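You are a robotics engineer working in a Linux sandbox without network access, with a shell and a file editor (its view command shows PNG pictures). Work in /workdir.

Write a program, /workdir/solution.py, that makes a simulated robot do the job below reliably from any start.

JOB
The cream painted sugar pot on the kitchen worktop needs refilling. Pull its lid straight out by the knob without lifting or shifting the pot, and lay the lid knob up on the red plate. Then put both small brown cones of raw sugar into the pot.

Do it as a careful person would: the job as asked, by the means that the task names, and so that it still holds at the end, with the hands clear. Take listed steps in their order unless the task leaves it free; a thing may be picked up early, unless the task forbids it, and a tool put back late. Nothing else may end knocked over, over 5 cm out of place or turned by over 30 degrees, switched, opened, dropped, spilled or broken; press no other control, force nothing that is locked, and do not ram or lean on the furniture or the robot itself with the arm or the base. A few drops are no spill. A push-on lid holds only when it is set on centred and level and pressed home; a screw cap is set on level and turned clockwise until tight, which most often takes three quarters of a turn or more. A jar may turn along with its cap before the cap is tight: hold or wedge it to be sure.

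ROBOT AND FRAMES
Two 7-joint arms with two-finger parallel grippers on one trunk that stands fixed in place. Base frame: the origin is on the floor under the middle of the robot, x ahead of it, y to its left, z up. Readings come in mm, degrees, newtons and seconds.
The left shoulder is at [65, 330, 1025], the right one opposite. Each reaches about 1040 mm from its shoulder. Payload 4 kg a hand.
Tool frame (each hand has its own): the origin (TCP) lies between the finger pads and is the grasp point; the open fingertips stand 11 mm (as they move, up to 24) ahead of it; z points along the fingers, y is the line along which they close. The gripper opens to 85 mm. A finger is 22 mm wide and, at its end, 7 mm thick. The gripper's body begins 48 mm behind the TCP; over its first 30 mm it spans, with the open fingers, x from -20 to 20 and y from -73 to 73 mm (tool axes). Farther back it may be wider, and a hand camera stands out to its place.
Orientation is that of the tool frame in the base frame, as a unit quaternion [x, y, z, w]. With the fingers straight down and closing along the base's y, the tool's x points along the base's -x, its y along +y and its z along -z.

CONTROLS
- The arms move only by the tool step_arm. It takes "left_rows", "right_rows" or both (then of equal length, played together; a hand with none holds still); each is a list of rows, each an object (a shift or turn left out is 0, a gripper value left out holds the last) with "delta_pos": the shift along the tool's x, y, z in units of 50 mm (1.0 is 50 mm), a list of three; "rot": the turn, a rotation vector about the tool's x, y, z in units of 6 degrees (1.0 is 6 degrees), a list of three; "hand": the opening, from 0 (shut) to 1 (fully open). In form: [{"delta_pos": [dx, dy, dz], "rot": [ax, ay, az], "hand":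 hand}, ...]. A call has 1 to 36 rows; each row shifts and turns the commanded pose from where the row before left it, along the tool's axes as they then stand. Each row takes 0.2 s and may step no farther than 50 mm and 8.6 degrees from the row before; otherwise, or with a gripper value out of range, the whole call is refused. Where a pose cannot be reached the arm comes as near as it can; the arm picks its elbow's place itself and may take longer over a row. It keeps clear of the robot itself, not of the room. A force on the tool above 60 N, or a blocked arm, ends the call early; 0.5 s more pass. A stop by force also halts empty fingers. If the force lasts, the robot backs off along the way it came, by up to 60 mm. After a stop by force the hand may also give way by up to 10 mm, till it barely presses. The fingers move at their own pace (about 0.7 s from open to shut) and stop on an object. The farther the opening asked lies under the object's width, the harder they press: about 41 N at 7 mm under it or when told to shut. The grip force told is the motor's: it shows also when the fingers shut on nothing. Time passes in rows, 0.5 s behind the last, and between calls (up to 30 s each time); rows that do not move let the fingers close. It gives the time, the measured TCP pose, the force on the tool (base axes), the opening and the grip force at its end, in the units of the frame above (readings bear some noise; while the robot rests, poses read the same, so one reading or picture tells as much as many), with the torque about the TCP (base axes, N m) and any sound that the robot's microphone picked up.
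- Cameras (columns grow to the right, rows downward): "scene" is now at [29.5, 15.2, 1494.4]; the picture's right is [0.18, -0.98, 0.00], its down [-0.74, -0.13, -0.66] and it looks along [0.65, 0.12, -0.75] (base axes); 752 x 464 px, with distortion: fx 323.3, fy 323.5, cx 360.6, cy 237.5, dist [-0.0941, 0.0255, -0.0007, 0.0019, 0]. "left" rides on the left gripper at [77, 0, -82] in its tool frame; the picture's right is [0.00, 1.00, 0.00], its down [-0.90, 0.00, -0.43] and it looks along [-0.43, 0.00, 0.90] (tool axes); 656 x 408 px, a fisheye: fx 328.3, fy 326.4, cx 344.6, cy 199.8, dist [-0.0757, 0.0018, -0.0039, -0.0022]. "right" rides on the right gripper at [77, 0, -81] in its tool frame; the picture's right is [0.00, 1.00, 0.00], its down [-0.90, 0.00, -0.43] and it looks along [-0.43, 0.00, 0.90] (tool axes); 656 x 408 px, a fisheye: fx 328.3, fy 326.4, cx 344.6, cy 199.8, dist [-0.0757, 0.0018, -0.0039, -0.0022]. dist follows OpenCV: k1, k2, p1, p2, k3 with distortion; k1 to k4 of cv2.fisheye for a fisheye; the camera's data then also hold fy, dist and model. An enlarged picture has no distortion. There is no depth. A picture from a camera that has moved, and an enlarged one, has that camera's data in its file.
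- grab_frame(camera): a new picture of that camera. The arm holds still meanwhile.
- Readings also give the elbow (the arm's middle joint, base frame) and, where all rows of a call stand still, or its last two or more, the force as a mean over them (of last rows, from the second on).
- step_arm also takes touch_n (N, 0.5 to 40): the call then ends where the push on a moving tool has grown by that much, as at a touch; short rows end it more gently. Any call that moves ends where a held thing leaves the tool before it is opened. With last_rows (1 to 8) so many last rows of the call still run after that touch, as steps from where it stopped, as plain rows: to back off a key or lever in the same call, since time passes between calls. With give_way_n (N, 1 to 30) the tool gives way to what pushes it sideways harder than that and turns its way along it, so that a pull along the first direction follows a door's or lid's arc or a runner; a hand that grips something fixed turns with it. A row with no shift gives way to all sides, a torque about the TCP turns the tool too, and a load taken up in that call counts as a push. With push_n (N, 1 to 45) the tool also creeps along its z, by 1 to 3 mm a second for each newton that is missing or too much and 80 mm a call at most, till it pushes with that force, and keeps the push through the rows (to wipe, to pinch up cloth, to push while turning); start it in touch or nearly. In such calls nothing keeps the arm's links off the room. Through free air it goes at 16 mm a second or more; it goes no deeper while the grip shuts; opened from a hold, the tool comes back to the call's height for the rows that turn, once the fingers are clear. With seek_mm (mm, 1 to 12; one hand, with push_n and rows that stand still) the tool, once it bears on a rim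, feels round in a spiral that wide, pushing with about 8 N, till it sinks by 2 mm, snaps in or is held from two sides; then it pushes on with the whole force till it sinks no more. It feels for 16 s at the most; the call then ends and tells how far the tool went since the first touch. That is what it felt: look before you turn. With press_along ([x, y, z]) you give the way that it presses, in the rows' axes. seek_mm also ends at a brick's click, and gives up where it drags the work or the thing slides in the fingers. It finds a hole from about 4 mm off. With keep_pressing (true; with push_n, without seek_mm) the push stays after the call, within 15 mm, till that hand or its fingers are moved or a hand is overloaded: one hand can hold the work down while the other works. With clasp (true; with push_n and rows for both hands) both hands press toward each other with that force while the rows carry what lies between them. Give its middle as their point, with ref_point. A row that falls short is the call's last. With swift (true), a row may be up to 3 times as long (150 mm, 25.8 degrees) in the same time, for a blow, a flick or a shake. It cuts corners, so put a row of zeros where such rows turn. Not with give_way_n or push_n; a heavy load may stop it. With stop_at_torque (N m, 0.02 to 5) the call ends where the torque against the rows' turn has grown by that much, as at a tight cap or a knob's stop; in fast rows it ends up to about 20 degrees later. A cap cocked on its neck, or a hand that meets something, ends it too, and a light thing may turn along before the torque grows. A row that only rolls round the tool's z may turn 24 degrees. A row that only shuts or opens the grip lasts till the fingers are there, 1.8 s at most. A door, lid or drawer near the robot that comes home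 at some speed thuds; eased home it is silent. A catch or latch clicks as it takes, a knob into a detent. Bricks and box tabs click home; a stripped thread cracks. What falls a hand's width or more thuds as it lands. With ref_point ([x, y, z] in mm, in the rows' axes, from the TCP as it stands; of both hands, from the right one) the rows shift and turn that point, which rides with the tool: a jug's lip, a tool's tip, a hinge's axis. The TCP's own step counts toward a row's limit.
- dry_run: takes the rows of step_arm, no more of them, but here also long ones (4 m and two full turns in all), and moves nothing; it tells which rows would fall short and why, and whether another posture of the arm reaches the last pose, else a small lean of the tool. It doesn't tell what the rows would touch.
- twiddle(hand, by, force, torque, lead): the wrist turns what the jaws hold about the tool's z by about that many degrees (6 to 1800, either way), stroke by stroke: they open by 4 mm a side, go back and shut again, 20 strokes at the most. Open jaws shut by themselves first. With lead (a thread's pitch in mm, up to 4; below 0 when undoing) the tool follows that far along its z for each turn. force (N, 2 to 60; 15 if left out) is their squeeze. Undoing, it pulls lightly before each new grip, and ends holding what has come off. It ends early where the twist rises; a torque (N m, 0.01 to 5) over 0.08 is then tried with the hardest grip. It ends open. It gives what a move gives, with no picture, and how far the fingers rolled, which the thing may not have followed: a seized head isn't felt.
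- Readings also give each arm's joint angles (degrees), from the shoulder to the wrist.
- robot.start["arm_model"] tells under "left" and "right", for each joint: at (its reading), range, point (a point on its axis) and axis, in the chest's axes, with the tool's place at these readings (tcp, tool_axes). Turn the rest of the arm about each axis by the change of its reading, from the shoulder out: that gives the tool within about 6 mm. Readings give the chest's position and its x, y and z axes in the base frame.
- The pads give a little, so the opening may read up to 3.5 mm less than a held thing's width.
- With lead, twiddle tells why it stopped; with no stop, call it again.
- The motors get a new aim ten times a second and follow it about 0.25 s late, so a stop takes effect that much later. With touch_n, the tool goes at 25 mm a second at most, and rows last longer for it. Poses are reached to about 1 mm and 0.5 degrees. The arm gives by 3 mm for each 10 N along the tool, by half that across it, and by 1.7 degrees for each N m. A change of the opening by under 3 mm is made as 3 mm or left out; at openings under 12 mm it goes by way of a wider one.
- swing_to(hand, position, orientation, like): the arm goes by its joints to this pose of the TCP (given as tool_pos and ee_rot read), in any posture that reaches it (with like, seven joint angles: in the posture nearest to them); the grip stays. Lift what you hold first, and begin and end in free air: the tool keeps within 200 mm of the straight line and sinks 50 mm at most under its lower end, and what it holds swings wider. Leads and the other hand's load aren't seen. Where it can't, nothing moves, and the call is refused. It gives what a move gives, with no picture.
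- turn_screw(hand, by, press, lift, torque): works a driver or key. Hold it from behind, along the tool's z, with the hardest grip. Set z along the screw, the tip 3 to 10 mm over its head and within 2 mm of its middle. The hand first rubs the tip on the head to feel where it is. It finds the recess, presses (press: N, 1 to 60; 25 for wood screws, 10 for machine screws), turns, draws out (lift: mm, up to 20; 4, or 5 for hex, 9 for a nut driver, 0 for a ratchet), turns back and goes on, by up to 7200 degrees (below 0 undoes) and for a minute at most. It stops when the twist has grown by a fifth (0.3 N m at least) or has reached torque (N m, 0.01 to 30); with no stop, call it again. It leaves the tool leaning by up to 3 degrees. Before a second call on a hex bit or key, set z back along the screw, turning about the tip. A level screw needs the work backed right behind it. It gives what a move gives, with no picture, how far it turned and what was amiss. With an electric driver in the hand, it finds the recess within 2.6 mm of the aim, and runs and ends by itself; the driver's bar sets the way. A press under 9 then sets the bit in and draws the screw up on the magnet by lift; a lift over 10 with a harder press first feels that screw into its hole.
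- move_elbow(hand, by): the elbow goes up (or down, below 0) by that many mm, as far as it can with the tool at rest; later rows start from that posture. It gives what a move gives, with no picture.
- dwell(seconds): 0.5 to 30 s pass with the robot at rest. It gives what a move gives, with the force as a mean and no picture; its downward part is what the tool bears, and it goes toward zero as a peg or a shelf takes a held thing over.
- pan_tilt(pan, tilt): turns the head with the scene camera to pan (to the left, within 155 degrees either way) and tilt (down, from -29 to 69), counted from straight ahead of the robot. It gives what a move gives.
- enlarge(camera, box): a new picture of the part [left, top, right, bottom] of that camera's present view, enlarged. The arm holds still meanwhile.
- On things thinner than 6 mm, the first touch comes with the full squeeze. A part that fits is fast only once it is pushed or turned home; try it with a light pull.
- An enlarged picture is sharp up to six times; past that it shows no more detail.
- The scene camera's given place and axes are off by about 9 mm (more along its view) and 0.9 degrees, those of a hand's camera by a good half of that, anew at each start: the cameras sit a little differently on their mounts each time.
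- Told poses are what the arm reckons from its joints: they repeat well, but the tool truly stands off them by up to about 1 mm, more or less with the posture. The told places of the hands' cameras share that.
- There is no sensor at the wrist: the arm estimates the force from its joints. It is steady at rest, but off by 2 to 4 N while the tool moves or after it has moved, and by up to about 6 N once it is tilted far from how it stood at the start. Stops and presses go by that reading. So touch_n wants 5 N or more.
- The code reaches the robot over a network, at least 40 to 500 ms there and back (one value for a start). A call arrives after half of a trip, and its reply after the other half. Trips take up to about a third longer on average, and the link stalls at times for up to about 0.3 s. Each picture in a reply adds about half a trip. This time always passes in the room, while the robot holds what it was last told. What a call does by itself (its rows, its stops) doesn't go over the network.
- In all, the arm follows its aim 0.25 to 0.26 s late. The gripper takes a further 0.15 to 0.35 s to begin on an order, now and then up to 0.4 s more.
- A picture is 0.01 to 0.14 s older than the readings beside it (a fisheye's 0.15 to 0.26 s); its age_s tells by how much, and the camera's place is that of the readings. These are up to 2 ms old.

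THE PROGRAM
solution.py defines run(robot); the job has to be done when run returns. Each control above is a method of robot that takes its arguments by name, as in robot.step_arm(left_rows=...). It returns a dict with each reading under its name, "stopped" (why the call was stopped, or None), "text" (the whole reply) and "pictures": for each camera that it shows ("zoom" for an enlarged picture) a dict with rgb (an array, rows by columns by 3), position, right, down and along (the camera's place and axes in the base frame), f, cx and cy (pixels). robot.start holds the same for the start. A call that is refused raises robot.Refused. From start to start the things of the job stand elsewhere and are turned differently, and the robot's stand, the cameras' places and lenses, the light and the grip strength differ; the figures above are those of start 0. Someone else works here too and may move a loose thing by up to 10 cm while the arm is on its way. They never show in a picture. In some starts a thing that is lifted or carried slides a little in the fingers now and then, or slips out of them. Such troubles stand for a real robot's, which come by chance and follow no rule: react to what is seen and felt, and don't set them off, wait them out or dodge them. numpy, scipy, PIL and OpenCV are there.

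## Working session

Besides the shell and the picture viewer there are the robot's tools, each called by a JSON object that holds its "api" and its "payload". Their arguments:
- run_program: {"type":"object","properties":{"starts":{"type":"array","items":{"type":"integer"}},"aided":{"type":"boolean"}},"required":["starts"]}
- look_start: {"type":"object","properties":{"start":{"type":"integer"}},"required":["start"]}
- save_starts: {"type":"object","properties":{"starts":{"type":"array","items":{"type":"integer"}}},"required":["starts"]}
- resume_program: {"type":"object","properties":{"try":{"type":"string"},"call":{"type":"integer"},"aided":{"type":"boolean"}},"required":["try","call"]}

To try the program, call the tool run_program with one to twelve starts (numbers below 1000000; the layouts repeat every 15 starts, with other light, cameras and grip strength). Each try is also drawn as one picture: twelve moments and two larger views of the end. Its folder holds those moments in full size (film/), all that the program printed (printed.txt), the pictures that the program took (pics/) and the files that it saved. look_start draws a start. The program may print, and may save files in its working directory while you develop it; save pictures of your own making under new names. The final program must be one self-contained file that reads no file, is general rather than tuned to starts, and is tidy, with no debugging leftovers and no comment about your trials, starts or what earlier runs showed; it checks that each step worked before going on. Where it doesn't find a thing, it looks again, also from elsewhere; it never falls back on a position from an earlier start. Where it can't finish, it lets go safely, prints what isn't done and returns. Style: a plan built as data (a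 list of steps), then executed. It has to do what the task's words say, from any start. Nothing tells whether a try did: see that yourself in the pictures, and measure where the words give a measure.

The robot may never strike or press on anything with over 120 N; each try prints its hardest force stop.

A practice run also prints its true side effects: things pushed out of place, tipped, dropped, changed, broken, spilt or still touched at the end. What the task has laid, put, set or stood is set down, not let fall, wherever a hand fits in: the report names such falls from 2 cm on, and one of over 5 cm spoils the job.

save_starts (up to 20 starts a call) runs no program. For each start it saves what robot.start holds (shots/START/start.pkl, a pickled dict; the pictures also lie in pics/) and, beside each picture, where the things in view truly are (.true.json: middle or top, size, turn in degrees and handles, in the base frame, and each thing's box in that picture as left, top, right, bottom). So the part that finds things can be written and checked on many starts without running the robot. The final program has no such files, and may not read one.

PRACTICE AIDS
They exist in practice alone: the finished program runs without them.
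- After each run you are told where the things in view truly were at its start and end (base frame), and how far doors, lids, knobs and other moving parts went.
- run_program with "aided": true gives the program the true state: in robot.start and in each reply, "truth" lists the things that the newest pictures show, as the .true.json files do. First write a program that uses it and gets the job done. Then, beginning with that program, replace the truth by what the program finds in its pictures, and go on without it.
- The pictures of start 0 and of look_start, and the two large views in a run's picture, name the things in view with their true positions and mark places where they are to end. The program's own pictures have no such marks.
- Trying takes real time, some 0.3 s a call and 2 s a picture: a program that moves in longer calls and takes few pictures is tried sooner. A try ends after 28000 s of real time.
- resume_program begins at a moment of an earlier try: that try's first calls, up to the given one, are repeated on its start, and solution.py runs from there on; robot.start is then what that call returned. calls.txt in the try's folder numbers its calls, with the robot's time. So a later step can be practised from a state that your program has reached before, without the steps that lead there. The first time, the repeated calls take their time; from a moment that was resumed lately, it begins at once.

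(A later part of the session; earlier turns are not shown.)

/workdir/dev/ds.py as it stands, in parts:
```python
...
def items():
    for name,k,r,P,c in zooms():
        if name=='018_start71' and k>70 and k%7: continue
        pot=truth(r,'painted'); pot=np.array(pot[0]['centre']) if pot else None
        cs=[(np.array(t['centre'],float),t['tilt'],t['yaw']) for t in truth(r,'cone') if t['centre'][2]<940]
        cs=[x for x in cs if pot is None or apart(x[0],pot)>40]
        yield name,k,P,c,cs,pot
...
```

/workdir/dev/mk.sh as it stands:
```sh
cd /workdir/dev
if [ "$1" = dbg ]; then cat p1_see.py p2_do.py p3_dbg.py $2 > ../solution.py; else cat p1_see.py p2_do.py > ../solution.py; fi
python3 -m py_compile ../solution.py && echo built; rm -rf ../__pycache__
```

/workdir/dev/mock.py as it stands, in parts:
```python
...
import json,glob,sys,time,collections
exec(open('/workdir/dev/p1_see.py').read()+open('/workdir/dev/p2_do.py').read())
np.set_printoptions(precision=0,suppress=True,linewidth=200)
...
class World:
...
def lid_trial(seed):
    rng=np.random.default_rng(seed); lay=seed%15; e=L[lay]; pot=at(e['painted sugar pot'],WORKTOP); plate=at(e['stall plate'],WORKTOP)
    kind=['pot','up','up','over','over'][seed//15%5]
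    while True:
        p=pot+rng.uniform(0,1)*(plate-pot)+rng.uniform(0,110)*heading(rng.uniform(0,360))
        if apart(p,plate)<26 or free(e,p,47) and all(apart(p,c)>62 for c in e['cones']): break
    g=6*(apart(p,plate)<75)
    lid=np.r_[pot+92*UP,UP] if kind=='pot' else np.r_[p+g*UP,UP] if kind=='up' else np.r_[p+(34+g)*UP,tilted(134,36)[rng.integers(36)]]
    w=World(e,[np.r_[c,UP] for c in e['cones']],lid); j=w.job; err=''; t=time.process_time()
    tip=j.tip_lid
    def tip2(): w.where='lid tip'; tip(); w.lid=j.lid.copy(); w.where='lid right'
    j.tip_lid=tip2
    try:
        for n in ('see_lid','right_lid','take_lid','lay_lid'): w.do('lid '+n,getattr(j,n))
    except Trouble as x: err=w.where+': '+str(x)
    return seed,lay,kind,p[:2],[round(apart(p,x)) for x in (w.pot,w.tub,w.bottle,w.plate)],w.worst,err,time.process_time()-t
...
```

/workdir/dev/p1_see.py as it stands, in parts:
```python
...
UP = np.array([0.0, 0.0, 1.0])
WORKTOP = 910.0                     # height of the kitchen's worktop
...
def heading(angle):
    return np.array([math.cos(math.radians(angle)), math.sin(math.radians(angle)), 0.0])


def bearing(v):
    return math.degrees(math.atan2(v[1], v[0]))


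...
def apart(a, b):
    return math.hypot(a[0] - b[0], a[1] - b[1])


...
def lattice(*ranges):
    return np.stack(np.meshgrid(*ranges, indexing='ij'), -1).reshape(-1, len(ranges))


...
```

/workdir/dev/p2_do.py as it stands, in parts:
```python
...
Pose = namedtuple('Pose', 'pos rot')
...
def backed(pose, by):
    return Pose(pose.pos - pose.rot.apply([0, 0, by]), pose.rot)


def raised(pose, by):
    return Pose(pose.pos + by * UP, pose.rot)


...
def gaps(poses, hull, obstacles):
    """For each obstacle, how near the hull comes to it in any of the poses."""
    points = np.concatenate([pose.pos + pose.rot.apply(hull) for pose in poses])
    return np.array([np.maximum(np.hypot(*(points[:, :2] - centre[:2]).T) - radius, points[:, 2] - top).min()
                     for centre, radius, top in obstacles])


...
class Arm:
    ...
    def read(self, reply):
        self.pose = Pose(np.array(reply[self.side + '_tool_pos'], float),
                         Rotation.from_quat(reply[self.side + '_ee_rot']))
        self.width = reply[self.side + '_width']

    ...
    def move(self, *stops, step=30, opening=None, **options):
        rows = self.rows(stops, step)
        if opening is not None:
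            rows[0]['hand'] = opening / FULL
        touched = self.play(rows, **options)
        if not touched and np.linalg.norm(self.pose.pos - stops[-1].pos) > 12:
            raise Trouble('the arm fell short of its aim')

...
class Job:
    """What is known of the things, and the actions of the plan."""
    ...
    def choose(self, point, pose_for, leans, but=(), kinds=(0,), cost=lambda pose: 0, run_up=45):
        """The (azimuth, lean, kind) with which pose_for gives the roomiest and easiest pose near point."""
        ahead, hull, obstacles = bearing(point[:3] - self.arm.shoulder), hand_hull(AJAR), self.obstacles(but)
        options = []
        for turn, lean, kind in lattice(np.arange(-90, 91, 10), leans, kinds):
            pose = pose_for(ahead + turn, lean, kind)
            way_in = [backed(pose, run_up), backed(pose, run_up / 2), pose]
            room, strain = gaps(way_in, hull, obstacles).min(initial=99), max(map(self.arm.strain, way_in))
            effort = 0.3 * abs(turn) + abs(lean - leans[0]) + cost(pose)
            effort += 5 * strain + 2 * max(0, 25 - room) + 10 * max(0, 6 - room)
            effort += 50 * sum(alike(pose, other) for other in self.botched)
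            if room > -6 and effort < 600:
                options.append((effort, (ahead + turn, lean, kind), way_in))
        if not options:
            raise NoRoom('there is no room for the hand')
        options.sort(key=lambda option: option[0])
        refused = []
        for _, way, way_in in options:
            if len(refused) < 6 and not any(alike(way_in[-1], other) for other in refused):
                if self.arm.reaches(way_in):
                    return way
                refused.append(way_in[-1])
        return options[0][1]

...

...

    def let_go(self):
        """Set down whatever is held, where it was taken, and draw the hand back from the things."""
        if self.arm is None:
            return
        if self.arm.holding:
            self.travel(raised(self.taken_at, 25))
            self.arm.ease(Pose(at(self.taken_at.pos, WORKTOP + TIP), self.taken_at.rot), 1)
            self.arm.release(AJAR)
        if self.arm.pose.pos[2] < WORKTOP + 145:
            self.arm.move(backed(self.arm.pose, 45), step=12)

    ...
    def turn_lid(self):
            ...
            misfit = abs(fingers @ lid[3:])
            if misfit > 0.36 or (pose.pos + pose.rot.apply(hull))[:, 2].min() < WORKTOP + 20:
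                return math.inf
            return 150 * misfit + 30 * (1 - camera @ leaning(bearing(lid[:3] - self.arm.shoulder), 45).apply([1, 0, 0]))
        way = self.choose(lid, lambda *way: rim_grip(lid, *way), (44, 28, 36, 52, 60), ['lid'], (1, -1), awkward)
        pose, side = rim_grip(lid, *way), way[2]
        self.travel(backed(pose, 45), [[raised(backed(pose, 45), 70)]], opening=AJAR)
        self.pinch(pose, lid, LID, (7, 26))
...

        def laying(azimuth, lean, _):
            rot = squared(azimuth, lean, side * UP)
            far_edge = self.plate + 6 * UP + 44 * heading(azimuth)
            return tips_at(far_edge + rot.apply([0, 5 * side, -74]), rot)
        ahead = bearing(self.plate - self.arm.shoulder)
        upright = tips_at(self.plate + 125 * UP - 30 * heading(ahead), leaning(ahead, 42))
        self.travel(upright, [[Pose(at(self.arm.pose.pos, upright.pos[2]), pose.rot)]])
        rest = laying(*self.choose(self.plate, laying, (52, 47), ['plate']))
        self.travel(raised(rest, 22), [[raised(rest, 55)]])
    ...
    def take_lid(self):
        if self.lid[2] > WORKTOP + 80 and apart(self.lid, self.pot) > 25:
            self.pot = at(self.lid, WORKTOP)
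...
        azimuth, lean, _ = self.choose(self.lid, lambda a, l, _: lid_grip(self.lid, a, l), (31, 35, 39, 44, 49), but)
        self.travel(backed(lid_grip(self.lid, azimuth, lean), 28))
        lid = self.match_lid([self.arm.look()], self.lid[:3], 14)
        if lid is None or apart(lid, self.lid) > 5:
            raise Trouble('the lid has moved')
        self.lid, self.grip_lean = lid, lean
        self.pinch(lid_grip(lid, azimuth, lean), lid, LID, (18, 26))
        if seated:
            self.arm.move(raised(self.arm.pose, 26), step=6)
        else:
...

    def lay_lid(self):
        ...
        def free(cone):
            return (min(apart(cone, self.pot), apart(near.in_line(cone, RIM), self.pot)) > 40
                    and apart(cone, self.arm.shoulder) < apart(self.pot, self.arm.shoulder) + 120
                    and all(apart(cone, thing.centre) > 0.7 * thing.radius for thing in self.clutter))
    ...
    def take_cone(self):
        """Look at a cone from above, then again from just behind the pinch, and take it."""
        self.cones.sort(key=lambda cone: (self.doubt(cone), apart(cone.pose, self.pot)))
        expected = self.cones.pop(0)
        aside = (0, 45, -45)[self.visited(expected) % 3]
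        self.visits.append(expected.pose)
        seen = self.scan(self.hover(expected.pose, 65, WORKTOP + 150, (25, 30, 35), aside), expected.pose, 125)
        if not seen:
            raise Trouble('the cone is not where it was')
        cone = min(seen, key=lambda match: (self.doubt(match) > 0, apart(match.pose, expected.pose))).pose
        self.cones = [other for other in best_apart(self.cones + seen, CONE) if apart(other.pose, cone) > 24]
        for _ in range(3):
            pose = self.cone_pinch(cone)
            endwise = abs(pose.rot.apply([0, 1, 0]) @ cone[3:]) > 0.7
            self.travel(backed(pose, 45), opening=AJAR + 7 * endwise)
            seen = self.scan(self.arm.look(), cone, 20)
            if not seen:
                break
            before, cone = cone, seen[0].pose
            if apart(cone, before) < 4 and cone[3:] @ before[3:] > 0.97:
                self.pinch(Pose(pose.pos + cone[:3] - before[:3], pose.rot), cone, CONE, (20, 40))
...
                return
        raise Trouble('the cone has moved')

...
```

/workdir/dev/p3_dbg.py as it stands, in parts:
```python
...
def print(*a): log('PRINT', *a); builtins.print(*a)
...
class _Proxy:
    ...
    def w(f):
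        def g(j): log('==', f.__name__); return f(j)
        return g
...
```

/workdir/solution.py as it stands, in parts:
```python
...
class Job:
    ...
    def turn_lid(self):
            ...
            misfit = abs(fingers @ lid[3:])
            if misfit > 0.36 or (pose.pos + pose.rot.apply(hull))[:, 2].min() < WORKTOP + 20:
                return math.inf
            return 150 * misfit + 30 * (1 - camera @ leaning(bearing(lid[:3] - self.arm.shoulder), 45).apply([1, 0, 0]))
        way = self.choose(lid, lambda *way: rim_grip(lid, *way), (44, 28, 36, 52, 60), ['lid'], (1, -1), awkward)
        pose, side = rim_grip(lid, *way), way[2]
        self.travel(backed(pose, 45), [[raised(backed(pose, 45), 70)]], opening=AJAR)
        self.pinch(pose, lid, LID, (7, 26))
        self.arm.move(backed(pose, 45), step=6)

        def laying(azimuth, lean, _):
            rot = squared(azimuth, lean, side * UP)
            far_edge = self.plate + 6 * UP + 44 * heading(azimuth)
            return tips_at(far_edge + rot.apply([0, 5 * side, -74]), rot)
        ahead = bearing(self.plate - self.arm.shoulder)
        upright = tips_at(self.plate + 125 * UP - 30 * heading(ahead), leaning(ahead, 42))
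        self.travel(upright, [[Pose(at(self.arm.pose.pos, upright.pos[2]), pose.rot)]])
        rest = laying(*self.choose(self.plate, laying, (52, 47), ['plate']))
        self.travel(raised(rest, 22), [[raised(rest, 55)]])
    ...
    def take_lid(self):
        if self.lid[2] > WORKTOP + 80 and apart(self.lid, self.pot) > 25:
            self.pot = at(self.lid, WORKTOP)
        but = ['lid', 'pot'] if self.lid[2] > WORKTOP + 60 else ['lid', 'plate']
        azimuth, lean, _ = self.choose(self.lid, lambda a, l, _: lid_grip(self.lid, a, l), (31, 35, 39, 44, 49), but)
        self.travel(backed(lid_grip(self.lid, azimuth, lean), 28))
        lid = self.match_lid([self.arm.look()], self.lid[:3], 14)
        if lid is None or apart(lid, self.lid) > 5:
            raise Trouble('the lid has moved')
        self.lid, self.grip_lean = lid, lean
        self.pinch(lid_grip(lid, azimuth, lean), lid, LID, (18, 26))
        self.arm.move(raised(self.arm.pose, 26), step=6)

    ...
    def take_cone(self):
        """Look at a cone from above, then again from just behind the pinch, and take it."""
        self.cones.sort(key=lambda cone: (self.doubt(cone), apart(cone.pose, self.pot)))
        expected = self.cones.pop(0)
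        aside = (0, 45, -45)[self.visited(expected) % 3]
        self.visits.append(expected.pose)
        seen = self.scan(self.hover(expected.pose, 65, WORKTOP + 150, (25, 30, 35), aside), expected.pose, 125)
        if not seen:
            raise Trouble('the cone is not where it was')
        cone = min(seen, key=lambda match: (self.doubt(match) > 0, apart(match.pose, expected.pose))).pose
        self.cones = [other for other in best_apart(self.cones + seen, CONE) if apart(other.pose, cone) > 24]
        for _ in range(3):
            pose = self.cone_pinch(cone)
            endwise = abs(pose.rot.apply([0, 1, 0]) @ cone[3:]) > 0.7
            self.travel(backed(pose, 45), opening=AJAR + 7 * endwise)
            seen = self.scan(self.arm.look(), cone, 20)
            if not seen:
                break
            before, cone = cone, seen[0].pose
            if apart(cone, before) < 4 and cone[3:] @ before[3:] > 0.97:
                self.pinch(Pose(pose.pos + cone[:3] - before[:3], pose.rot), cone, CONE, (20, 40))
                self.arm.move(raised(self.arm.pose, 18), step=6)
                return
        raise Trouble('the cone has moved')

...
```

```bash
cd /workdir/dev; cp p2_do.py p2_v3.bak; python3 - <<'E'
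s=open('p2_do.py').read()
s=s.replace('''    def let_go(self):
''','''    def lift(self, by):
        """Lift the held thing straight up, or slantwise where that would graze its neighbour."""
        start, hull, obstacles = raised(self.arm.pose, by), self.hull(), self.obstacles()
        shifts = [0 * UP] + [aside * heading(angle) for aside, angle in lattice([10, 20], np.arange(0, 360, 45))]
        goals = [Pose(start.pos + shift, start.rot) for shift in shifts]
        self.arm.move(max(goals, key=lambda goal: gaps([goal], hull, obstacles).min(initial=5)), step=6)

    def let_go(self):
''')
s=s.replace('''        self.arm.move(backed(pose, 45), step=6)

        def laying''','''        self.lift(35)

        def laying''')
s=s.replace('''        but = ['lid', 'pot'] if self.lid[2] > WORKTOP + 60 else ['lid', 'plate']
''','''        seated = self.lid[2] > WORKTOP + 60
        but = ['lid', 'pot' if seated else 'plate']
''')
s=s.replace('''        self.arm.move(raised(self.arm.pose, 26), step=6)
''','''        if seated:
            self.arm.move(raised(self.arm.pose, 26), step=6)
        else:
            self.lift(26)
''')
s=s.replace('''                self.arm.move(raised(self.arm.pose, 18), step=6)
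''','''                self.lift(18)
''')
open('p2_do.py','w').write(s)
s=open('mock.py').read()
s=s.replace("if apart(p,plate)<40 or free(e,p,40)","if apart(p,plate)<26 or free(e,p,47)")
open('mock.py','w').write(s)
E
export OMP_NUM_THREADS=1; python3 mock.py lid 0 600
```

```text
46 1 over [299. 731.] [93, 337, 253, 151] {'pot': (0, 'lid right_lid')} 
48 3 over [687. 317.] [115, 271, 220, 173] {'pot': (1, 'lid right')} 
54 9 over [852. 317.] [153, 356, 3437, 172] {'pot': (2, 'lid right_lid')} 
74 14 over [825. 281.] [116, 358, 232, 147] {'pot': (-2, 'lid tip')} 
101 11 up [810. 518.] [93, 185, 3310, 274] {'pot': (2, 'lid take_lid')} 
120 0 over [782. 232.] [204, 399, 3547, 14] {'pot': (-3, 'lid right_lid')} 
122 2 over [641. 311.] [100, 255, 224, 161] {} lid tip: there is no room for the hand
126 6 over [911. 405.] [103, 280, 3332, 240] {'pot': (-1, 'lid right_lid')} 
127 7 over [839. 412.] [93, 271, 138, 209] {} lid tip: there is no room for the hand
132 12 over [870. 314.] [123, 366, 242, 178] {'pot': (1, 'lid tip')} 
137 2 over [830. 396.] [107, 281, 129, 245] {'pot': (-3, 'lid right_lid')} 
139 4 over [857. 427.] [98, 275, 128, 238] {'pot': (-6, 'lid right')} 
146 11 over [774. 236.] [210, 413, 3549, 15] {'pot': (-3, 'lid right_lid')} 
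215 5 over [777. 207.] [209, 422, 3570, 19] {'plate': (-11, 'lid right')} 
221 11 over [847. 405.] [103, 293, 3372, 170] {'pot': (-1, 'lid right_lid')} 
259 4 up [861. 392.] [93, 301, 162, 208] {'pot': (2, 'lid take_lid')} 
271 1 over [229. 878.] [99, 252, 107, 313] {} lid tip: there is no room for the hand
273 3 over [697. 296.] [130, 294, 236, 150] {'pot': (0, 'lid right_lid')} 
277 7 over [695. 366.] [96, 244, 206, 166] {'pot': (2, 'lid right_lid')} 
280 10 over [779. 207.] [215, 417, 3568, 9] {'pot': (-6, 'lid right_lid')} 
293 8 over [836. 330.] [95, 328, 199, 168] {} lid tip: there is no room for the hand
294 9 over [759. 345.] [109, 288, 3474, 164] {'pot': (-6, 'lid right')} 
299 14 over [827. 398.] [106, 277, 126, 246] {'pot': (-3, 'lid right_lid')} 
324 9 up [802. 314.] [139, 334, 3470, 144] {'plate': (1, 'lid take_lid')} 
349 4 over [698. 453.] [97, 156, 127, 252] {} lid tip: there is no room for the hand
353 8 over [847. 294.] [123, 363, 236, 148] {'pot': (-7, 'lid right_lid')} 
356 11 over [810. 253.] [200, 408, 3513, 25] {'pot': (0, 'lid right_lid')} 
357 12 over [738. 209.] [187, 406, 341, 13] {'plate': (-9, 'lid right')} 
399 9 up [772. 552.] [100, 131, 3310, 371] {'pot': (0, 'lid take_lid')} lid lay_lid: there is no clear way for the hand
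400 10 up [958. 454.] [99, 315, 3263, 301] {'pot': (-8, 'lid take_lid')} lid lay_lid: there is no clear way for the hand
402 12 up [856. 349.] [92, 330, 204, 194] {'pot': (1, 'lid take_lid')} 
420 0 over [832. 406.] [92, 272, 3381, 194] {'pot': (-2, 'lid right_lid'), 'tub': (0, 'lid right_lid')} 
424 4 over [767. 200.] [186, 418, 339, 11] {'plate': (-8, 'lid right')} 
427 7 over [784. 216.] [230, 412, 328, 16] {'plate': (2, 'lid right')} 
430 10 over [904. 312.] [93, 372, 3409, 157] {} lid tip: there is no room for the hand
436 1 over [319. 780.] [99, 344, 235, 195] {'pot': (-1, 'lid right_lid')} 
441 6 over [909. 354.] [94, 313, 3372, 195] {'pot': (-1, 'lid right_lid')} 
497 2 over [830. 344.] [97, 314, 174, 200] {'pot': (2, 'lid right_lid')} 
499 4 over [682. 341.] [97, 260, 225, 154] {'pot': (1, 'lid right_lid')} 
516 6 over [827. 197.] [168, 404, 3547, 21] {'plate': (2, 'lid right')} 
522 12 over [660. 372.] [117, 233, 222, 191] {} lid tip: there is no room for the hand
523 13 over [866. 551.] [96, 204, 3248, 306] {'pot': (-1, 'lid right_lid')} 
545 5 up [673. 288.] [123, 324, 3574, 145] {'plate': (2, 'lid take_lid')} 
550 10 up [946. 323.] [105, 390, 3374, 196] {'pot': (0, 'lid take_lid')} 
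562 7 up [687. 336.] [125, 271, 236, 145] {'plate': (2, 'lid take_lid')} 
565 10 up [968. 390.] [94, 360, 3308, 257] {'pot': (-8, 'lid take_lid')} 
581 11 over [853. 389.] [115, 309, 3381, 158] {'pot': (-5, 'lid right_lid')} 
586 1 over [309. 732.] [100, 345, 258, 150] {'pot': (-10, 'lid right')} 
591 6 over [913. 334.] [102, 330, 3385, 180] {'pot': (0, 'lid right_lid')} 
49 of 600 cpu [0.05, 0.16, 0.51]
```

```bash
cd /workdir/dev; cat > mk1.py <<'E'
import mock,sys
from mock import *
np.set_printoptions(precision=0,suppress=True)
ch=mock.Job.choose
def c(self,point,pose_for,leans,*a,**k):
    r=ch(self,point,pose_for,leans,*a,**k); print('  choose',sys._getframe(1).f_code.co_name,np.array(r)-[bearing(point[:3]-self.arm.shoulder),0,0]); return r
mock.Job.choose=c
ck=mock.World.check
def k(w,poses):
    w.worst={}; ck(w,poses); print('    move',sys._getframe(2).f_code.co_name,sys._getframe(3).f_code.co_name,poses[-1].pos,{a:b[0] for a,b in w.worst.items() if b[0]<12})
mock.World.check=k
for s in sys.argv[2:]:
    print(s); r=(lid_trial if sys.argv[1]=='lid' else cone_trial)(int(s)); print(r[6])
E
python3 mk1.py lid 120 280 294 586 215 399
```

```text
120
  choose hover [ 0. 36.  0.]
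    move travel hover [ 724.  290. 1075.] {}
  choose hover [ 0. 36.  0.]
    move travel hover [ 711.  191. 1075.] {}
  choose turn_lid [-80.  52.  -1.]
    move travel turn_lid [ 790.  313. 1001.] {}
    move ease pinch [792. 277. 973.] {'pot': -3}
    move lift turn_lid [ 792.  277. 1008.] {'pot': -3}
    move travel turn_lid [ 727.  228. 1053.] {}
  choose turn_lid [ 0. 52.  0.]
    move travel turn_lid [ 743.  226. 1002.] {}
    move ease turn_lid [743. 226. 968.] {}
    move turn_lid right_lid [716. 230. 990.] {}
    move turn_lid right_lid [ 708.  231. 1066.] {}
  choose hover [ 0. 32.  0.]
    move travel hover [ 709.  231. 1060.] {}
  choose take_lid [ 0. 31.  0.]
    move travel take_lid [752. 224. 992.] {}
    move ease pinch [767. 222. 968.] {}
    move lift take_lid [767. 222. 994.] {}
  choose resting [ 0. 31.  0.]
    move travel lay_lid [767. 222. 998.] {}
  choose resting [ 0. 31.  0.]
    move lay_lid do [767. 222. 986.] {}
    move ease lay_lid [767. 222. 962.] {}
    move lay_lid do [749. 225. 992.] {}

280
  choose hover [ 0. 36.  0.]
    move travel hover [ 724.  268. 1075.] {}
  choose hover [ 0. 36.  0.]
    move travel hover [ 707.  169. 1075.] {}
  choose turn_lid [-80.  60.  -1.]
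    move travel turn_lid [790. 294. 989.] {'pot': -3}
    move ease pinch [791. 255. 966.] {'pot': -6}
    move lift turn_lid [ 791.  255. 1001.] {}
    move travel turn_lid [ 743.  214. 1053.] {}
  choose turn_lid [ 0. 52.  0.]
    move travel turn_lid [ 758.  211. 1002.] {}
    move ease turn_lid [758. 211. 968.] {}
    move turn_lid right_lid [731. 216. 990.] {}
    move turn_lid right_lid [ 723.  217. 1066.] {}
  choose hover [ 0. 32.  0.]
    move travel hover [ 724.  217. 1060.] {}
  choose take_lid [ 0. 31.  0.]
    move travel take_lid [768. 210. 992.] {}
    move ease pinch [782. 207. 968.] {}
    move lift take_lid [782. 207. 994.] {}
  choose resting [ 0. 31.  0.]
    move travel lay_lid [782. 207. 998.] {}
  choose resting [ 0. 31.  0.]
    move lay_lid do [782. 207. 986.] {}
    move ease lay_lid [782. 207. 962.] {}
    move lay_lid do [764. 210. 992.] {}

294
  choose hover [ 0. 36.  0.]
    move travel hover [ 693.  394. 1075.] {}
  choose hover [ 0. 36.  0.]
    move travel hover [ 695.  294. 1075.] {}
  choose tip_lid [60. 38.  0.]
    move travel tip_lid [ 747.  322. 1018.] {}
    move ease tip_lid [755. 336. 999.] {}
    move ease tip_lid [812. 364. 976.] {}
    move ease tip_lid [830. 373. 959.] {}
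    move tip_lid tip2 [ 809.  336. 1014.] {}
  choose hover [ 0. 36.  0.]
    move travel hover [ 743.  417. 1075.] {}
  choose hover [ 0. 36.  0.]
    move travel hover [ 748.  318. 1075.] {}
  choose turn_lid [30. 44.  1.]
    move travel turn_lid [ 750.  332. 1011.] {}
    move ease pinch [777. 349. 979.] {}
    move lift turn_lid [ 777.  329. 1014.] {'pot': -6}
    move travel turn_lid [ 700.  192. 1053.] {}
  choose turn_lid [ 0. 52.  0.]
    move travel turn_lid [ 716.  188. 1002.] {}
    move ease turn_lid [716. 188. 968.] {}
    move turn_lid right_lid [689. 194. 990.] {}
    move turn_lid right_lid [ 681.  196. 1066.] {}
  choose hover [ 0. 32.  0.]
    move travel hover [ 681.  196. 1060.] {}
  choose take_lid [ 0. 31.  0.]
    move travel take_lid [725. 186. 992.] {}
    move ease pinch [739. 183. 968.] {}
    move lift take_lid [739. 183. 994.] {}
  choose resting [ 0. 31.  0.]
    move travel lay_lid [739. 183. 998.] {}
  choose resting [ 0. 31.  0.]
    move lay_lid do [739. 183. 986.] {}
    move ease lay_lid [739. 183. 962.] {}
    move lay_lid do [721. 187. 992.] {}

586
  choose hover [ 0. 36.  0.]
    move travel hover [ 232.  703. 1075.] {}
  choose hover [ 0. 36.  0.]
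    move travel hover [ 318.  651. 1075.] {}
  choose tip_lid [80. 38.  0.]
    move travel tip_lid [ 329.  717. 1018.] {}
    move ease tip_lid [317. 727. 999.] {}
    move ease tip_lid [311. 791. 976.] {}
    move ease tip_lid [309. 811. 959.] {'pot': 11}
    move tip_lid tip2 [ 342.  782. 1014.] {}
  choose hover [ 0. 36.  0.]
    move travel hover [ 229.  755. 1075.] {}
  choose hover [ 0. 36.  0.]
    move travel hover [ 318.  709. 1075.] {}
  choose turn_lid [50. 44.  1.]
    move travel turn_lid [ 330.  724. 1011.] {}
    move ease pinch [318. 752. 978.] {}
    move lift turn_lid [ 338.  752. 1013.] {'pot': -10}
    move travel turn_lid [ 307.  555. 1053.] {}
  choose turn_lid [-50.  52.   0.]
    move travel turn_lid [ 311.  590. 1002.] {}
    move ease turn_lid [311. 590. 968.] {}
    move turn_lid right_lid [284. 593. 990.] {}
    move turn_lid right_lid [ 276.  594. 1066.] {}
  choose hover [ 0. 32.  0.]
    move travel hover [ 293.  542. 1060.] {}
  choose take_lid [10. 31.  0.]
    move travel take_lid [328. 569. 992.] {}
    move ease pinch [337. 581. 968.] {}
    move lift take_lid [337. 581. 994.] {}
  choose resting [10. 31.  0.]
    move travel lay_lid [337. 581. 998.] {}
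  choose resting [10. 31.  0.]
    move lay_lid do [337. 581. 986.] {}
    move ease lay_lid [337. 581. 962.] {}
    move lay_lid do [326. 567. 992.] {}

215
  choose hover [ 0. 36.  0.]
    move travel hover [ 722.  267. 1075.] {}
  choose hover [ 0. 36.  0.]
    move travel hover [ 705.  169. 1075.] {}
  choose tip_lid [ 0. 38.  0.]
    move travel tip_lid [ 752.  211. 1024.] {}
    move ease tip_lid [ 767.  209. 1005.] {}
    move ease tip_lid [830. 198. 982.] {}
    move ease tip_lid [850. 194. 965.] {}
    move tip_lid tip2 [ 807.  202. 1020.] {}
  choose hover [ 0. 36.  0.]
    move travel hover [ 779.  257. 1075.] {}
  choose hover [ 0. 36.  0.]
    move travel hover [ 762.  159. 1075.] {}
  choose turn_lid [ 0. 44. -1.]
    move travel turn_lid [ 764.  209. 1017.] {}
    move ease pinch [794. 204. 985.] {}
    move lift turn_lid [ 794.  204. 1020.] {'plate': -11}
    move travel turn_lid [ 733.  197. 1053.] {}
  choose turn_lid [ 0. 52.  0.]
    move travel turn_lid [ 748.  194. 1002.] {}
    move ease turn_lid [748. 194. 968.] {}
    move turn_lid right_lid [721. 199. 990.] {}
    move turn_lid right_lid [ 714.  201. 1066.] {}
  choose hover [ 0. 32.  0.]
    move travel hover [ 714.  201. 1060.] {}
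  choose take_lid [ 0. 31.  0.]
    move travel take_lid [758. 192. 992.] {}
    move ease pinch [772. 189. 968.] {}
    move lift take_lid [772. 189. 994.] {}
  choose resting [ 0. 31.  0.]
    move travel lay_lid [772. 189. 998.] {}
  choose resting [ 0. 31.  0.]
    move lay_lid do [772. 189. 986.] {}
    move ease lay_lid [772. 189. 962.] {}
    move lay_lid do [754. 193. 992.] {}

399
  choose hover [50. 32.  0.]
    move travel hover [ 747.  492. 1060.] {}
  choose take_lid [60. 35.  0.]
    move travel take_lid [767. 529. 984.] {'pot': 7}
    move ease pinch [770. 544. 961.] {'pot': 0}
    move lift take_lid [780. 544. 987.] {'pot': 5}
  choose resting [ 0. 35.  0.]
lid lay_lid: there is no clear way for the hand
```

```bash
cd /workdir/dev; sed -i 's/if room > -6 and effort < 600/if room > -2 and effort < 600/' p2_do.py; export OMP_NUM_THREADS=1; python3 mock.py lid 0 600 | grep -v "(\(0\|1\|2\), [^()]*)} $"; python3 mock.py cone 0 2400
```

```text
74 14 over [825. 281.] [116, 358, 232, 147] {'pot': (-2, 'lid tip')} 
120 0 over [782. 232.] [204, 399, 3547, 14] {'plate': (-5, 'lid right')} 
122 2 over [641. 311.] [100, 255, 224, 161] {} lid tip: there is no room for the hand
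126 6 over [911. 405.] [103, 280, 3332, 240] {'pot': (-1, 'lid right_lid')} 
127 7 over [839. 412.] [93, 271, 138, 209] {} lid tip: there is no room for the hand
215 5 over [777. 207.] [209, 422, 3570, 19] {'plate': (-11, 'lid right')} 
221 11 over [847. 405.] [103, 293, 3372, 170] {'pot': (-1, 'lid right_lid')} 
271 1 over [229. 878.] [99, 252, 107, 313] {} lid tip: there is no room for the hand
273 3 over [697. 296.] [130, 294, 236, 150] {} lid tip: there is no room for the hand
280 10 over [779. 207.] [215, 417, 3568, 9] {'plate': (-9, 'lid right')} 
293 8 over [836. 330.] [95, 328, 199, 168] {} lid tip: there is no room for the hand
294 9 over [759. 345.] [109, 288, 3474, 164] {'pot': (-6, 'lid right')} 
299 14 over [827. 398.] [106, 277, 126, 246] {} lid tip: there is no room for the hand
349 4 over [698. 453.] [97, 156, 127, 252] {} lid tip: there is no room for the hand
353 8 over [847. 294.] [123, 363, 236, 148] {'pot': (-2, 'lid tip')} 
357 12 over [738. 209.] [187, 406, 341, 13] {'plate': (-9, 'lid right')} 
399 9 up [772. 552.] [100, 131, 3310, 371] {'pot': (0, 'lid take_lid')} lid lay_lid: there is no clear way for the hand
400 10 up [958. 454.] [99, 315, 3263, 301] {'pot': (-3, 'lid take_lid')} lid lay_lid: there is no clear way for the hand
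424 4 over [767. 200.] [186, 418, 339, 11] {'plate': (-8, 'lid right')} 
430 10 over [904. 312.] [93, 372, 3409, 157] {} lid tip: there is no room for the hand
436 1 over [319. 780.] [99, 344, 235, 195] {} lid tip: there is no room for the hand
441 6 over [909. 354.] [94, 313, 3372, 195] {'pot': (-1, 'lid right_lid')} 
522 12 over [660. 372.] [117, 233, 222, 191] {} lid tip: there is no room for the hand
523 13 over [866. 551.] [96, 204, 3248, 306] {'pot': (-1, 'lid right_lid')} 
565 10 up [968. 390.] [94, 360, 3308, 257] {'pot': (-4, 'lid take_lid')} 
586 1 over [309. 732.] [100, 345, 258, 150] {'pot': (-10, 'lid right')} 
44 of 600 cpu [0.06, 0.17, 0.5]
54 9 180 [754. 390.] [67, 245, 3443, 208] {'pot': (1, 'cone take')} 
626 11 0 [698. 491.] [72, 147, 3404, 261] {} cone take: there is no room for the hand
691 1 99 [248. 665.] [118, 320, 281, 122] {'plate': (0, 'cone take')} 
731 11 0 [709. 510.] [78, 132, 3384, 275] {} cone take: there is no room for the hand
891 6 180 [764. 408.] [68, 184, 3423, 225] {'pot': (1, 'cone take')} 
926 11 0 [683. 548.] [125, 89, 3374, 319] {} cone take: there is no room for the hand
951 6 180 [729. 477.] [143, 107, 3395, 301] {'pot': (0, 'cone take')} 
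1050 0 99 [736. 336.] [98, 287, 3497, 120] {'pot': (2, 'cone take'), 'plate': (-1, 'cone take')} 
1071 6 180 [727. 477.] [144, 106, 3396, 301] {'pot': (0, 'cone take')} 
1118 8 99 [637. 480.] [159, 100, 141, 309] {'pot': (2, 'cone take')} 
1241 11 99 [693. 544.] [116, 95, 3370, 312] {} cone take: there is no room for the hand
1316 11 180 [688. 535.] [110, 103, 3380, 305] {'pot': (1, 'cone take'), 'tub': (2, 'cone take')} 
1552 7 180 [661. 503.] [108, 103, 144, 306] {} cone take: there is no room for the hand
1914 9 180 [676. 517.] [123, 100, 3401, 342] {} cone take: there is no room for the hand
2197 7 99 [609. 524.] [163, 90, 191, 347] {} cone take: there is no room for the hand
15 of 2400 cpu [0.14, 0.27, 0.38]
```

```bash
cd /workdir/dev; sed -i 's/if room > -2 and effort < 600/if room > -6 and effort < 600/' p2_do.py; sh mk.sh dbg; cat sm.py x5.py x6.py; ls /workdir /workdir/runs 2>/dev/null | tail -20
```

```text
built
import sys,glob,re
for d in sorted(glob.glob('/workdir/runs/'+sys.argv[1]+'_*')):
    print(d.split('/')[-1])
    L=open(d+'/log.txt').read().splitlines()
    for i,l in enumerate(L):
        if l.startswith(('DROP','END')):
            T=eval(l[l.index('['):]); print('  ',l[:l.index('[')],' '.join('%s%s%s'%(n,c[:2] if n not in ('lid','sugar') else c,'/%d'%t if t else '') for n,c,t in sorted(T,key=lambda t:t[0])).replace(', ',','))
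        elif l.startswith(('PRINT','Trace','   dry','CPU')) and 'Done' not in l: print('     ',i,l[:110])
        elif l.startswith('ACT'): print('     ',i,l)

_rng = np.random.default_rng()
def _state(job, tag):
    job.travel(job.viewpoint(0), opening=FULL)
    r = job.robot.grab_frame(camera='left')
    log(tag, [(t['name'].split()[-1], [int(v) for v in t['centre']], t.get('tilt')) for t in r['truth'] if 'sugar' in t['name'] or 'plate' in t['name']])
def _drop(job):
    arm = job.arm
    lid = np.r_[job.pot + 92 * UP, UP]
    top = raised(lid_grip(lid, bearing(job.pot - arm.shoulder), job.grip_lean), 26)
    if np.linalg.norm(arm.pose.pos - top.pos) > 10:
        job.travel(top, [[Pose(at(arm.pose.pos, top.pos[2]), top.rot)]])
    start = arm.pose
    rest = lid_grip(np.r_[job.plate + 6 * UP, UP], bearing(job.plate - arm.shoulder), job.grip_lean)
    above = raised(rest, 30)
    clear = Pose(start.pos + 110 * unit(at(above.pos - start.pos, 0)), above.rot)
    n = int(_rng.choice([1, 2, 2, 3, 3, 3, 4, 5]))
    rows = arm.rows([clear, above], 20)[:n + 3]
    rows[n]['hand'] = 32 / 85
    arm.holding = False
    arm.play(rows)
    job.lid = np.r_[at(arm.pose.pos, WORKTOP), UP]
    arm.move(backed(arm.pose, 40))
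    _state(job, 'DROP %d' % n)
_cycle = Step('cycle', [Job.see_lid, Job.right_lid, Job.take_lid, _drop], 4)
PLAN = [PLAN[0]] + [_cycle] * 4 + [PLAN[1], Step('end', [lambda job: _state(job, 'END')], 1)]

_rng = np.random.default_rng()
def _state(job, tag):
    job.travel(job.viewpoint(0), opening=FULL)
    r = job.robot.grab_frame(camera='left')
    log(tag, [(t['name'].split()[-1], [int(v) for v in t['centre']], t.get('tilt')) for t in r['truth'] if 'sugar' in t['name'] or 'plate' in t['name']])
def _drop(job):
    arm = job.arm
    azimuth = bearing(job.pot - arm.shoulder)
    start, rot = arm.pose.pos, leaning(azimuth, 25)
    above = Pose(at(job.pot - 24 * heading(azimuth), WORKTOP + 150), rot)
    outward = unit(at(start - job.pot, 0))
    foot = Pose(at(job.pot + min(115, apart(start, job.pot)) * outward, start[2] + 5), rot)
    job.travel(foot)
    rows = arm.rows([Pose(at(job.pot + 70 * outward, above.pos[2]), rot), above], 20)
    n = int(_rng.choice([1, 2, 3, 3, 4, 4]))
    rows = rows[:n + 3]
    rows[n]['hand'] = 40 / 85
    arm.holding = False
    arm.play(rows)
    arm.move(backed(arm.pose, 40))
    try: job.check_pot(); log('PRINT fell into the pot')
    except Trouble: pass
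    _state(job, 'DROP %d' % n)
def _if(f):
    def g(job):
        if job.cones_left: f(job)
    g.__name__ = f.__name__
    return g
CONE_ACTIONS[:] = [_if(f) for f in CONE_ACTIONS]
_cycle = Step('cycle', [_if(Job.look_for_cones), _if(Job.take_cone), _if(_drop)], 6)
PLAN = PLAN[:2] + [_cycle] * 3 + [PLAN[2]] + [_cycle] * 2 + PLAN[3:] + [Step('end', [lambda job: _state(job, 'END')], 1)]
025_start144
025_start60
025_start61
025_start63
025_start66
025_start70
026_start75
026_start76
027_start104
027_start106
027_start125
027_start126
027_start136
027_start141
027_start144
027_start149
027_start167
027_start70
027_start73
027_start86
```

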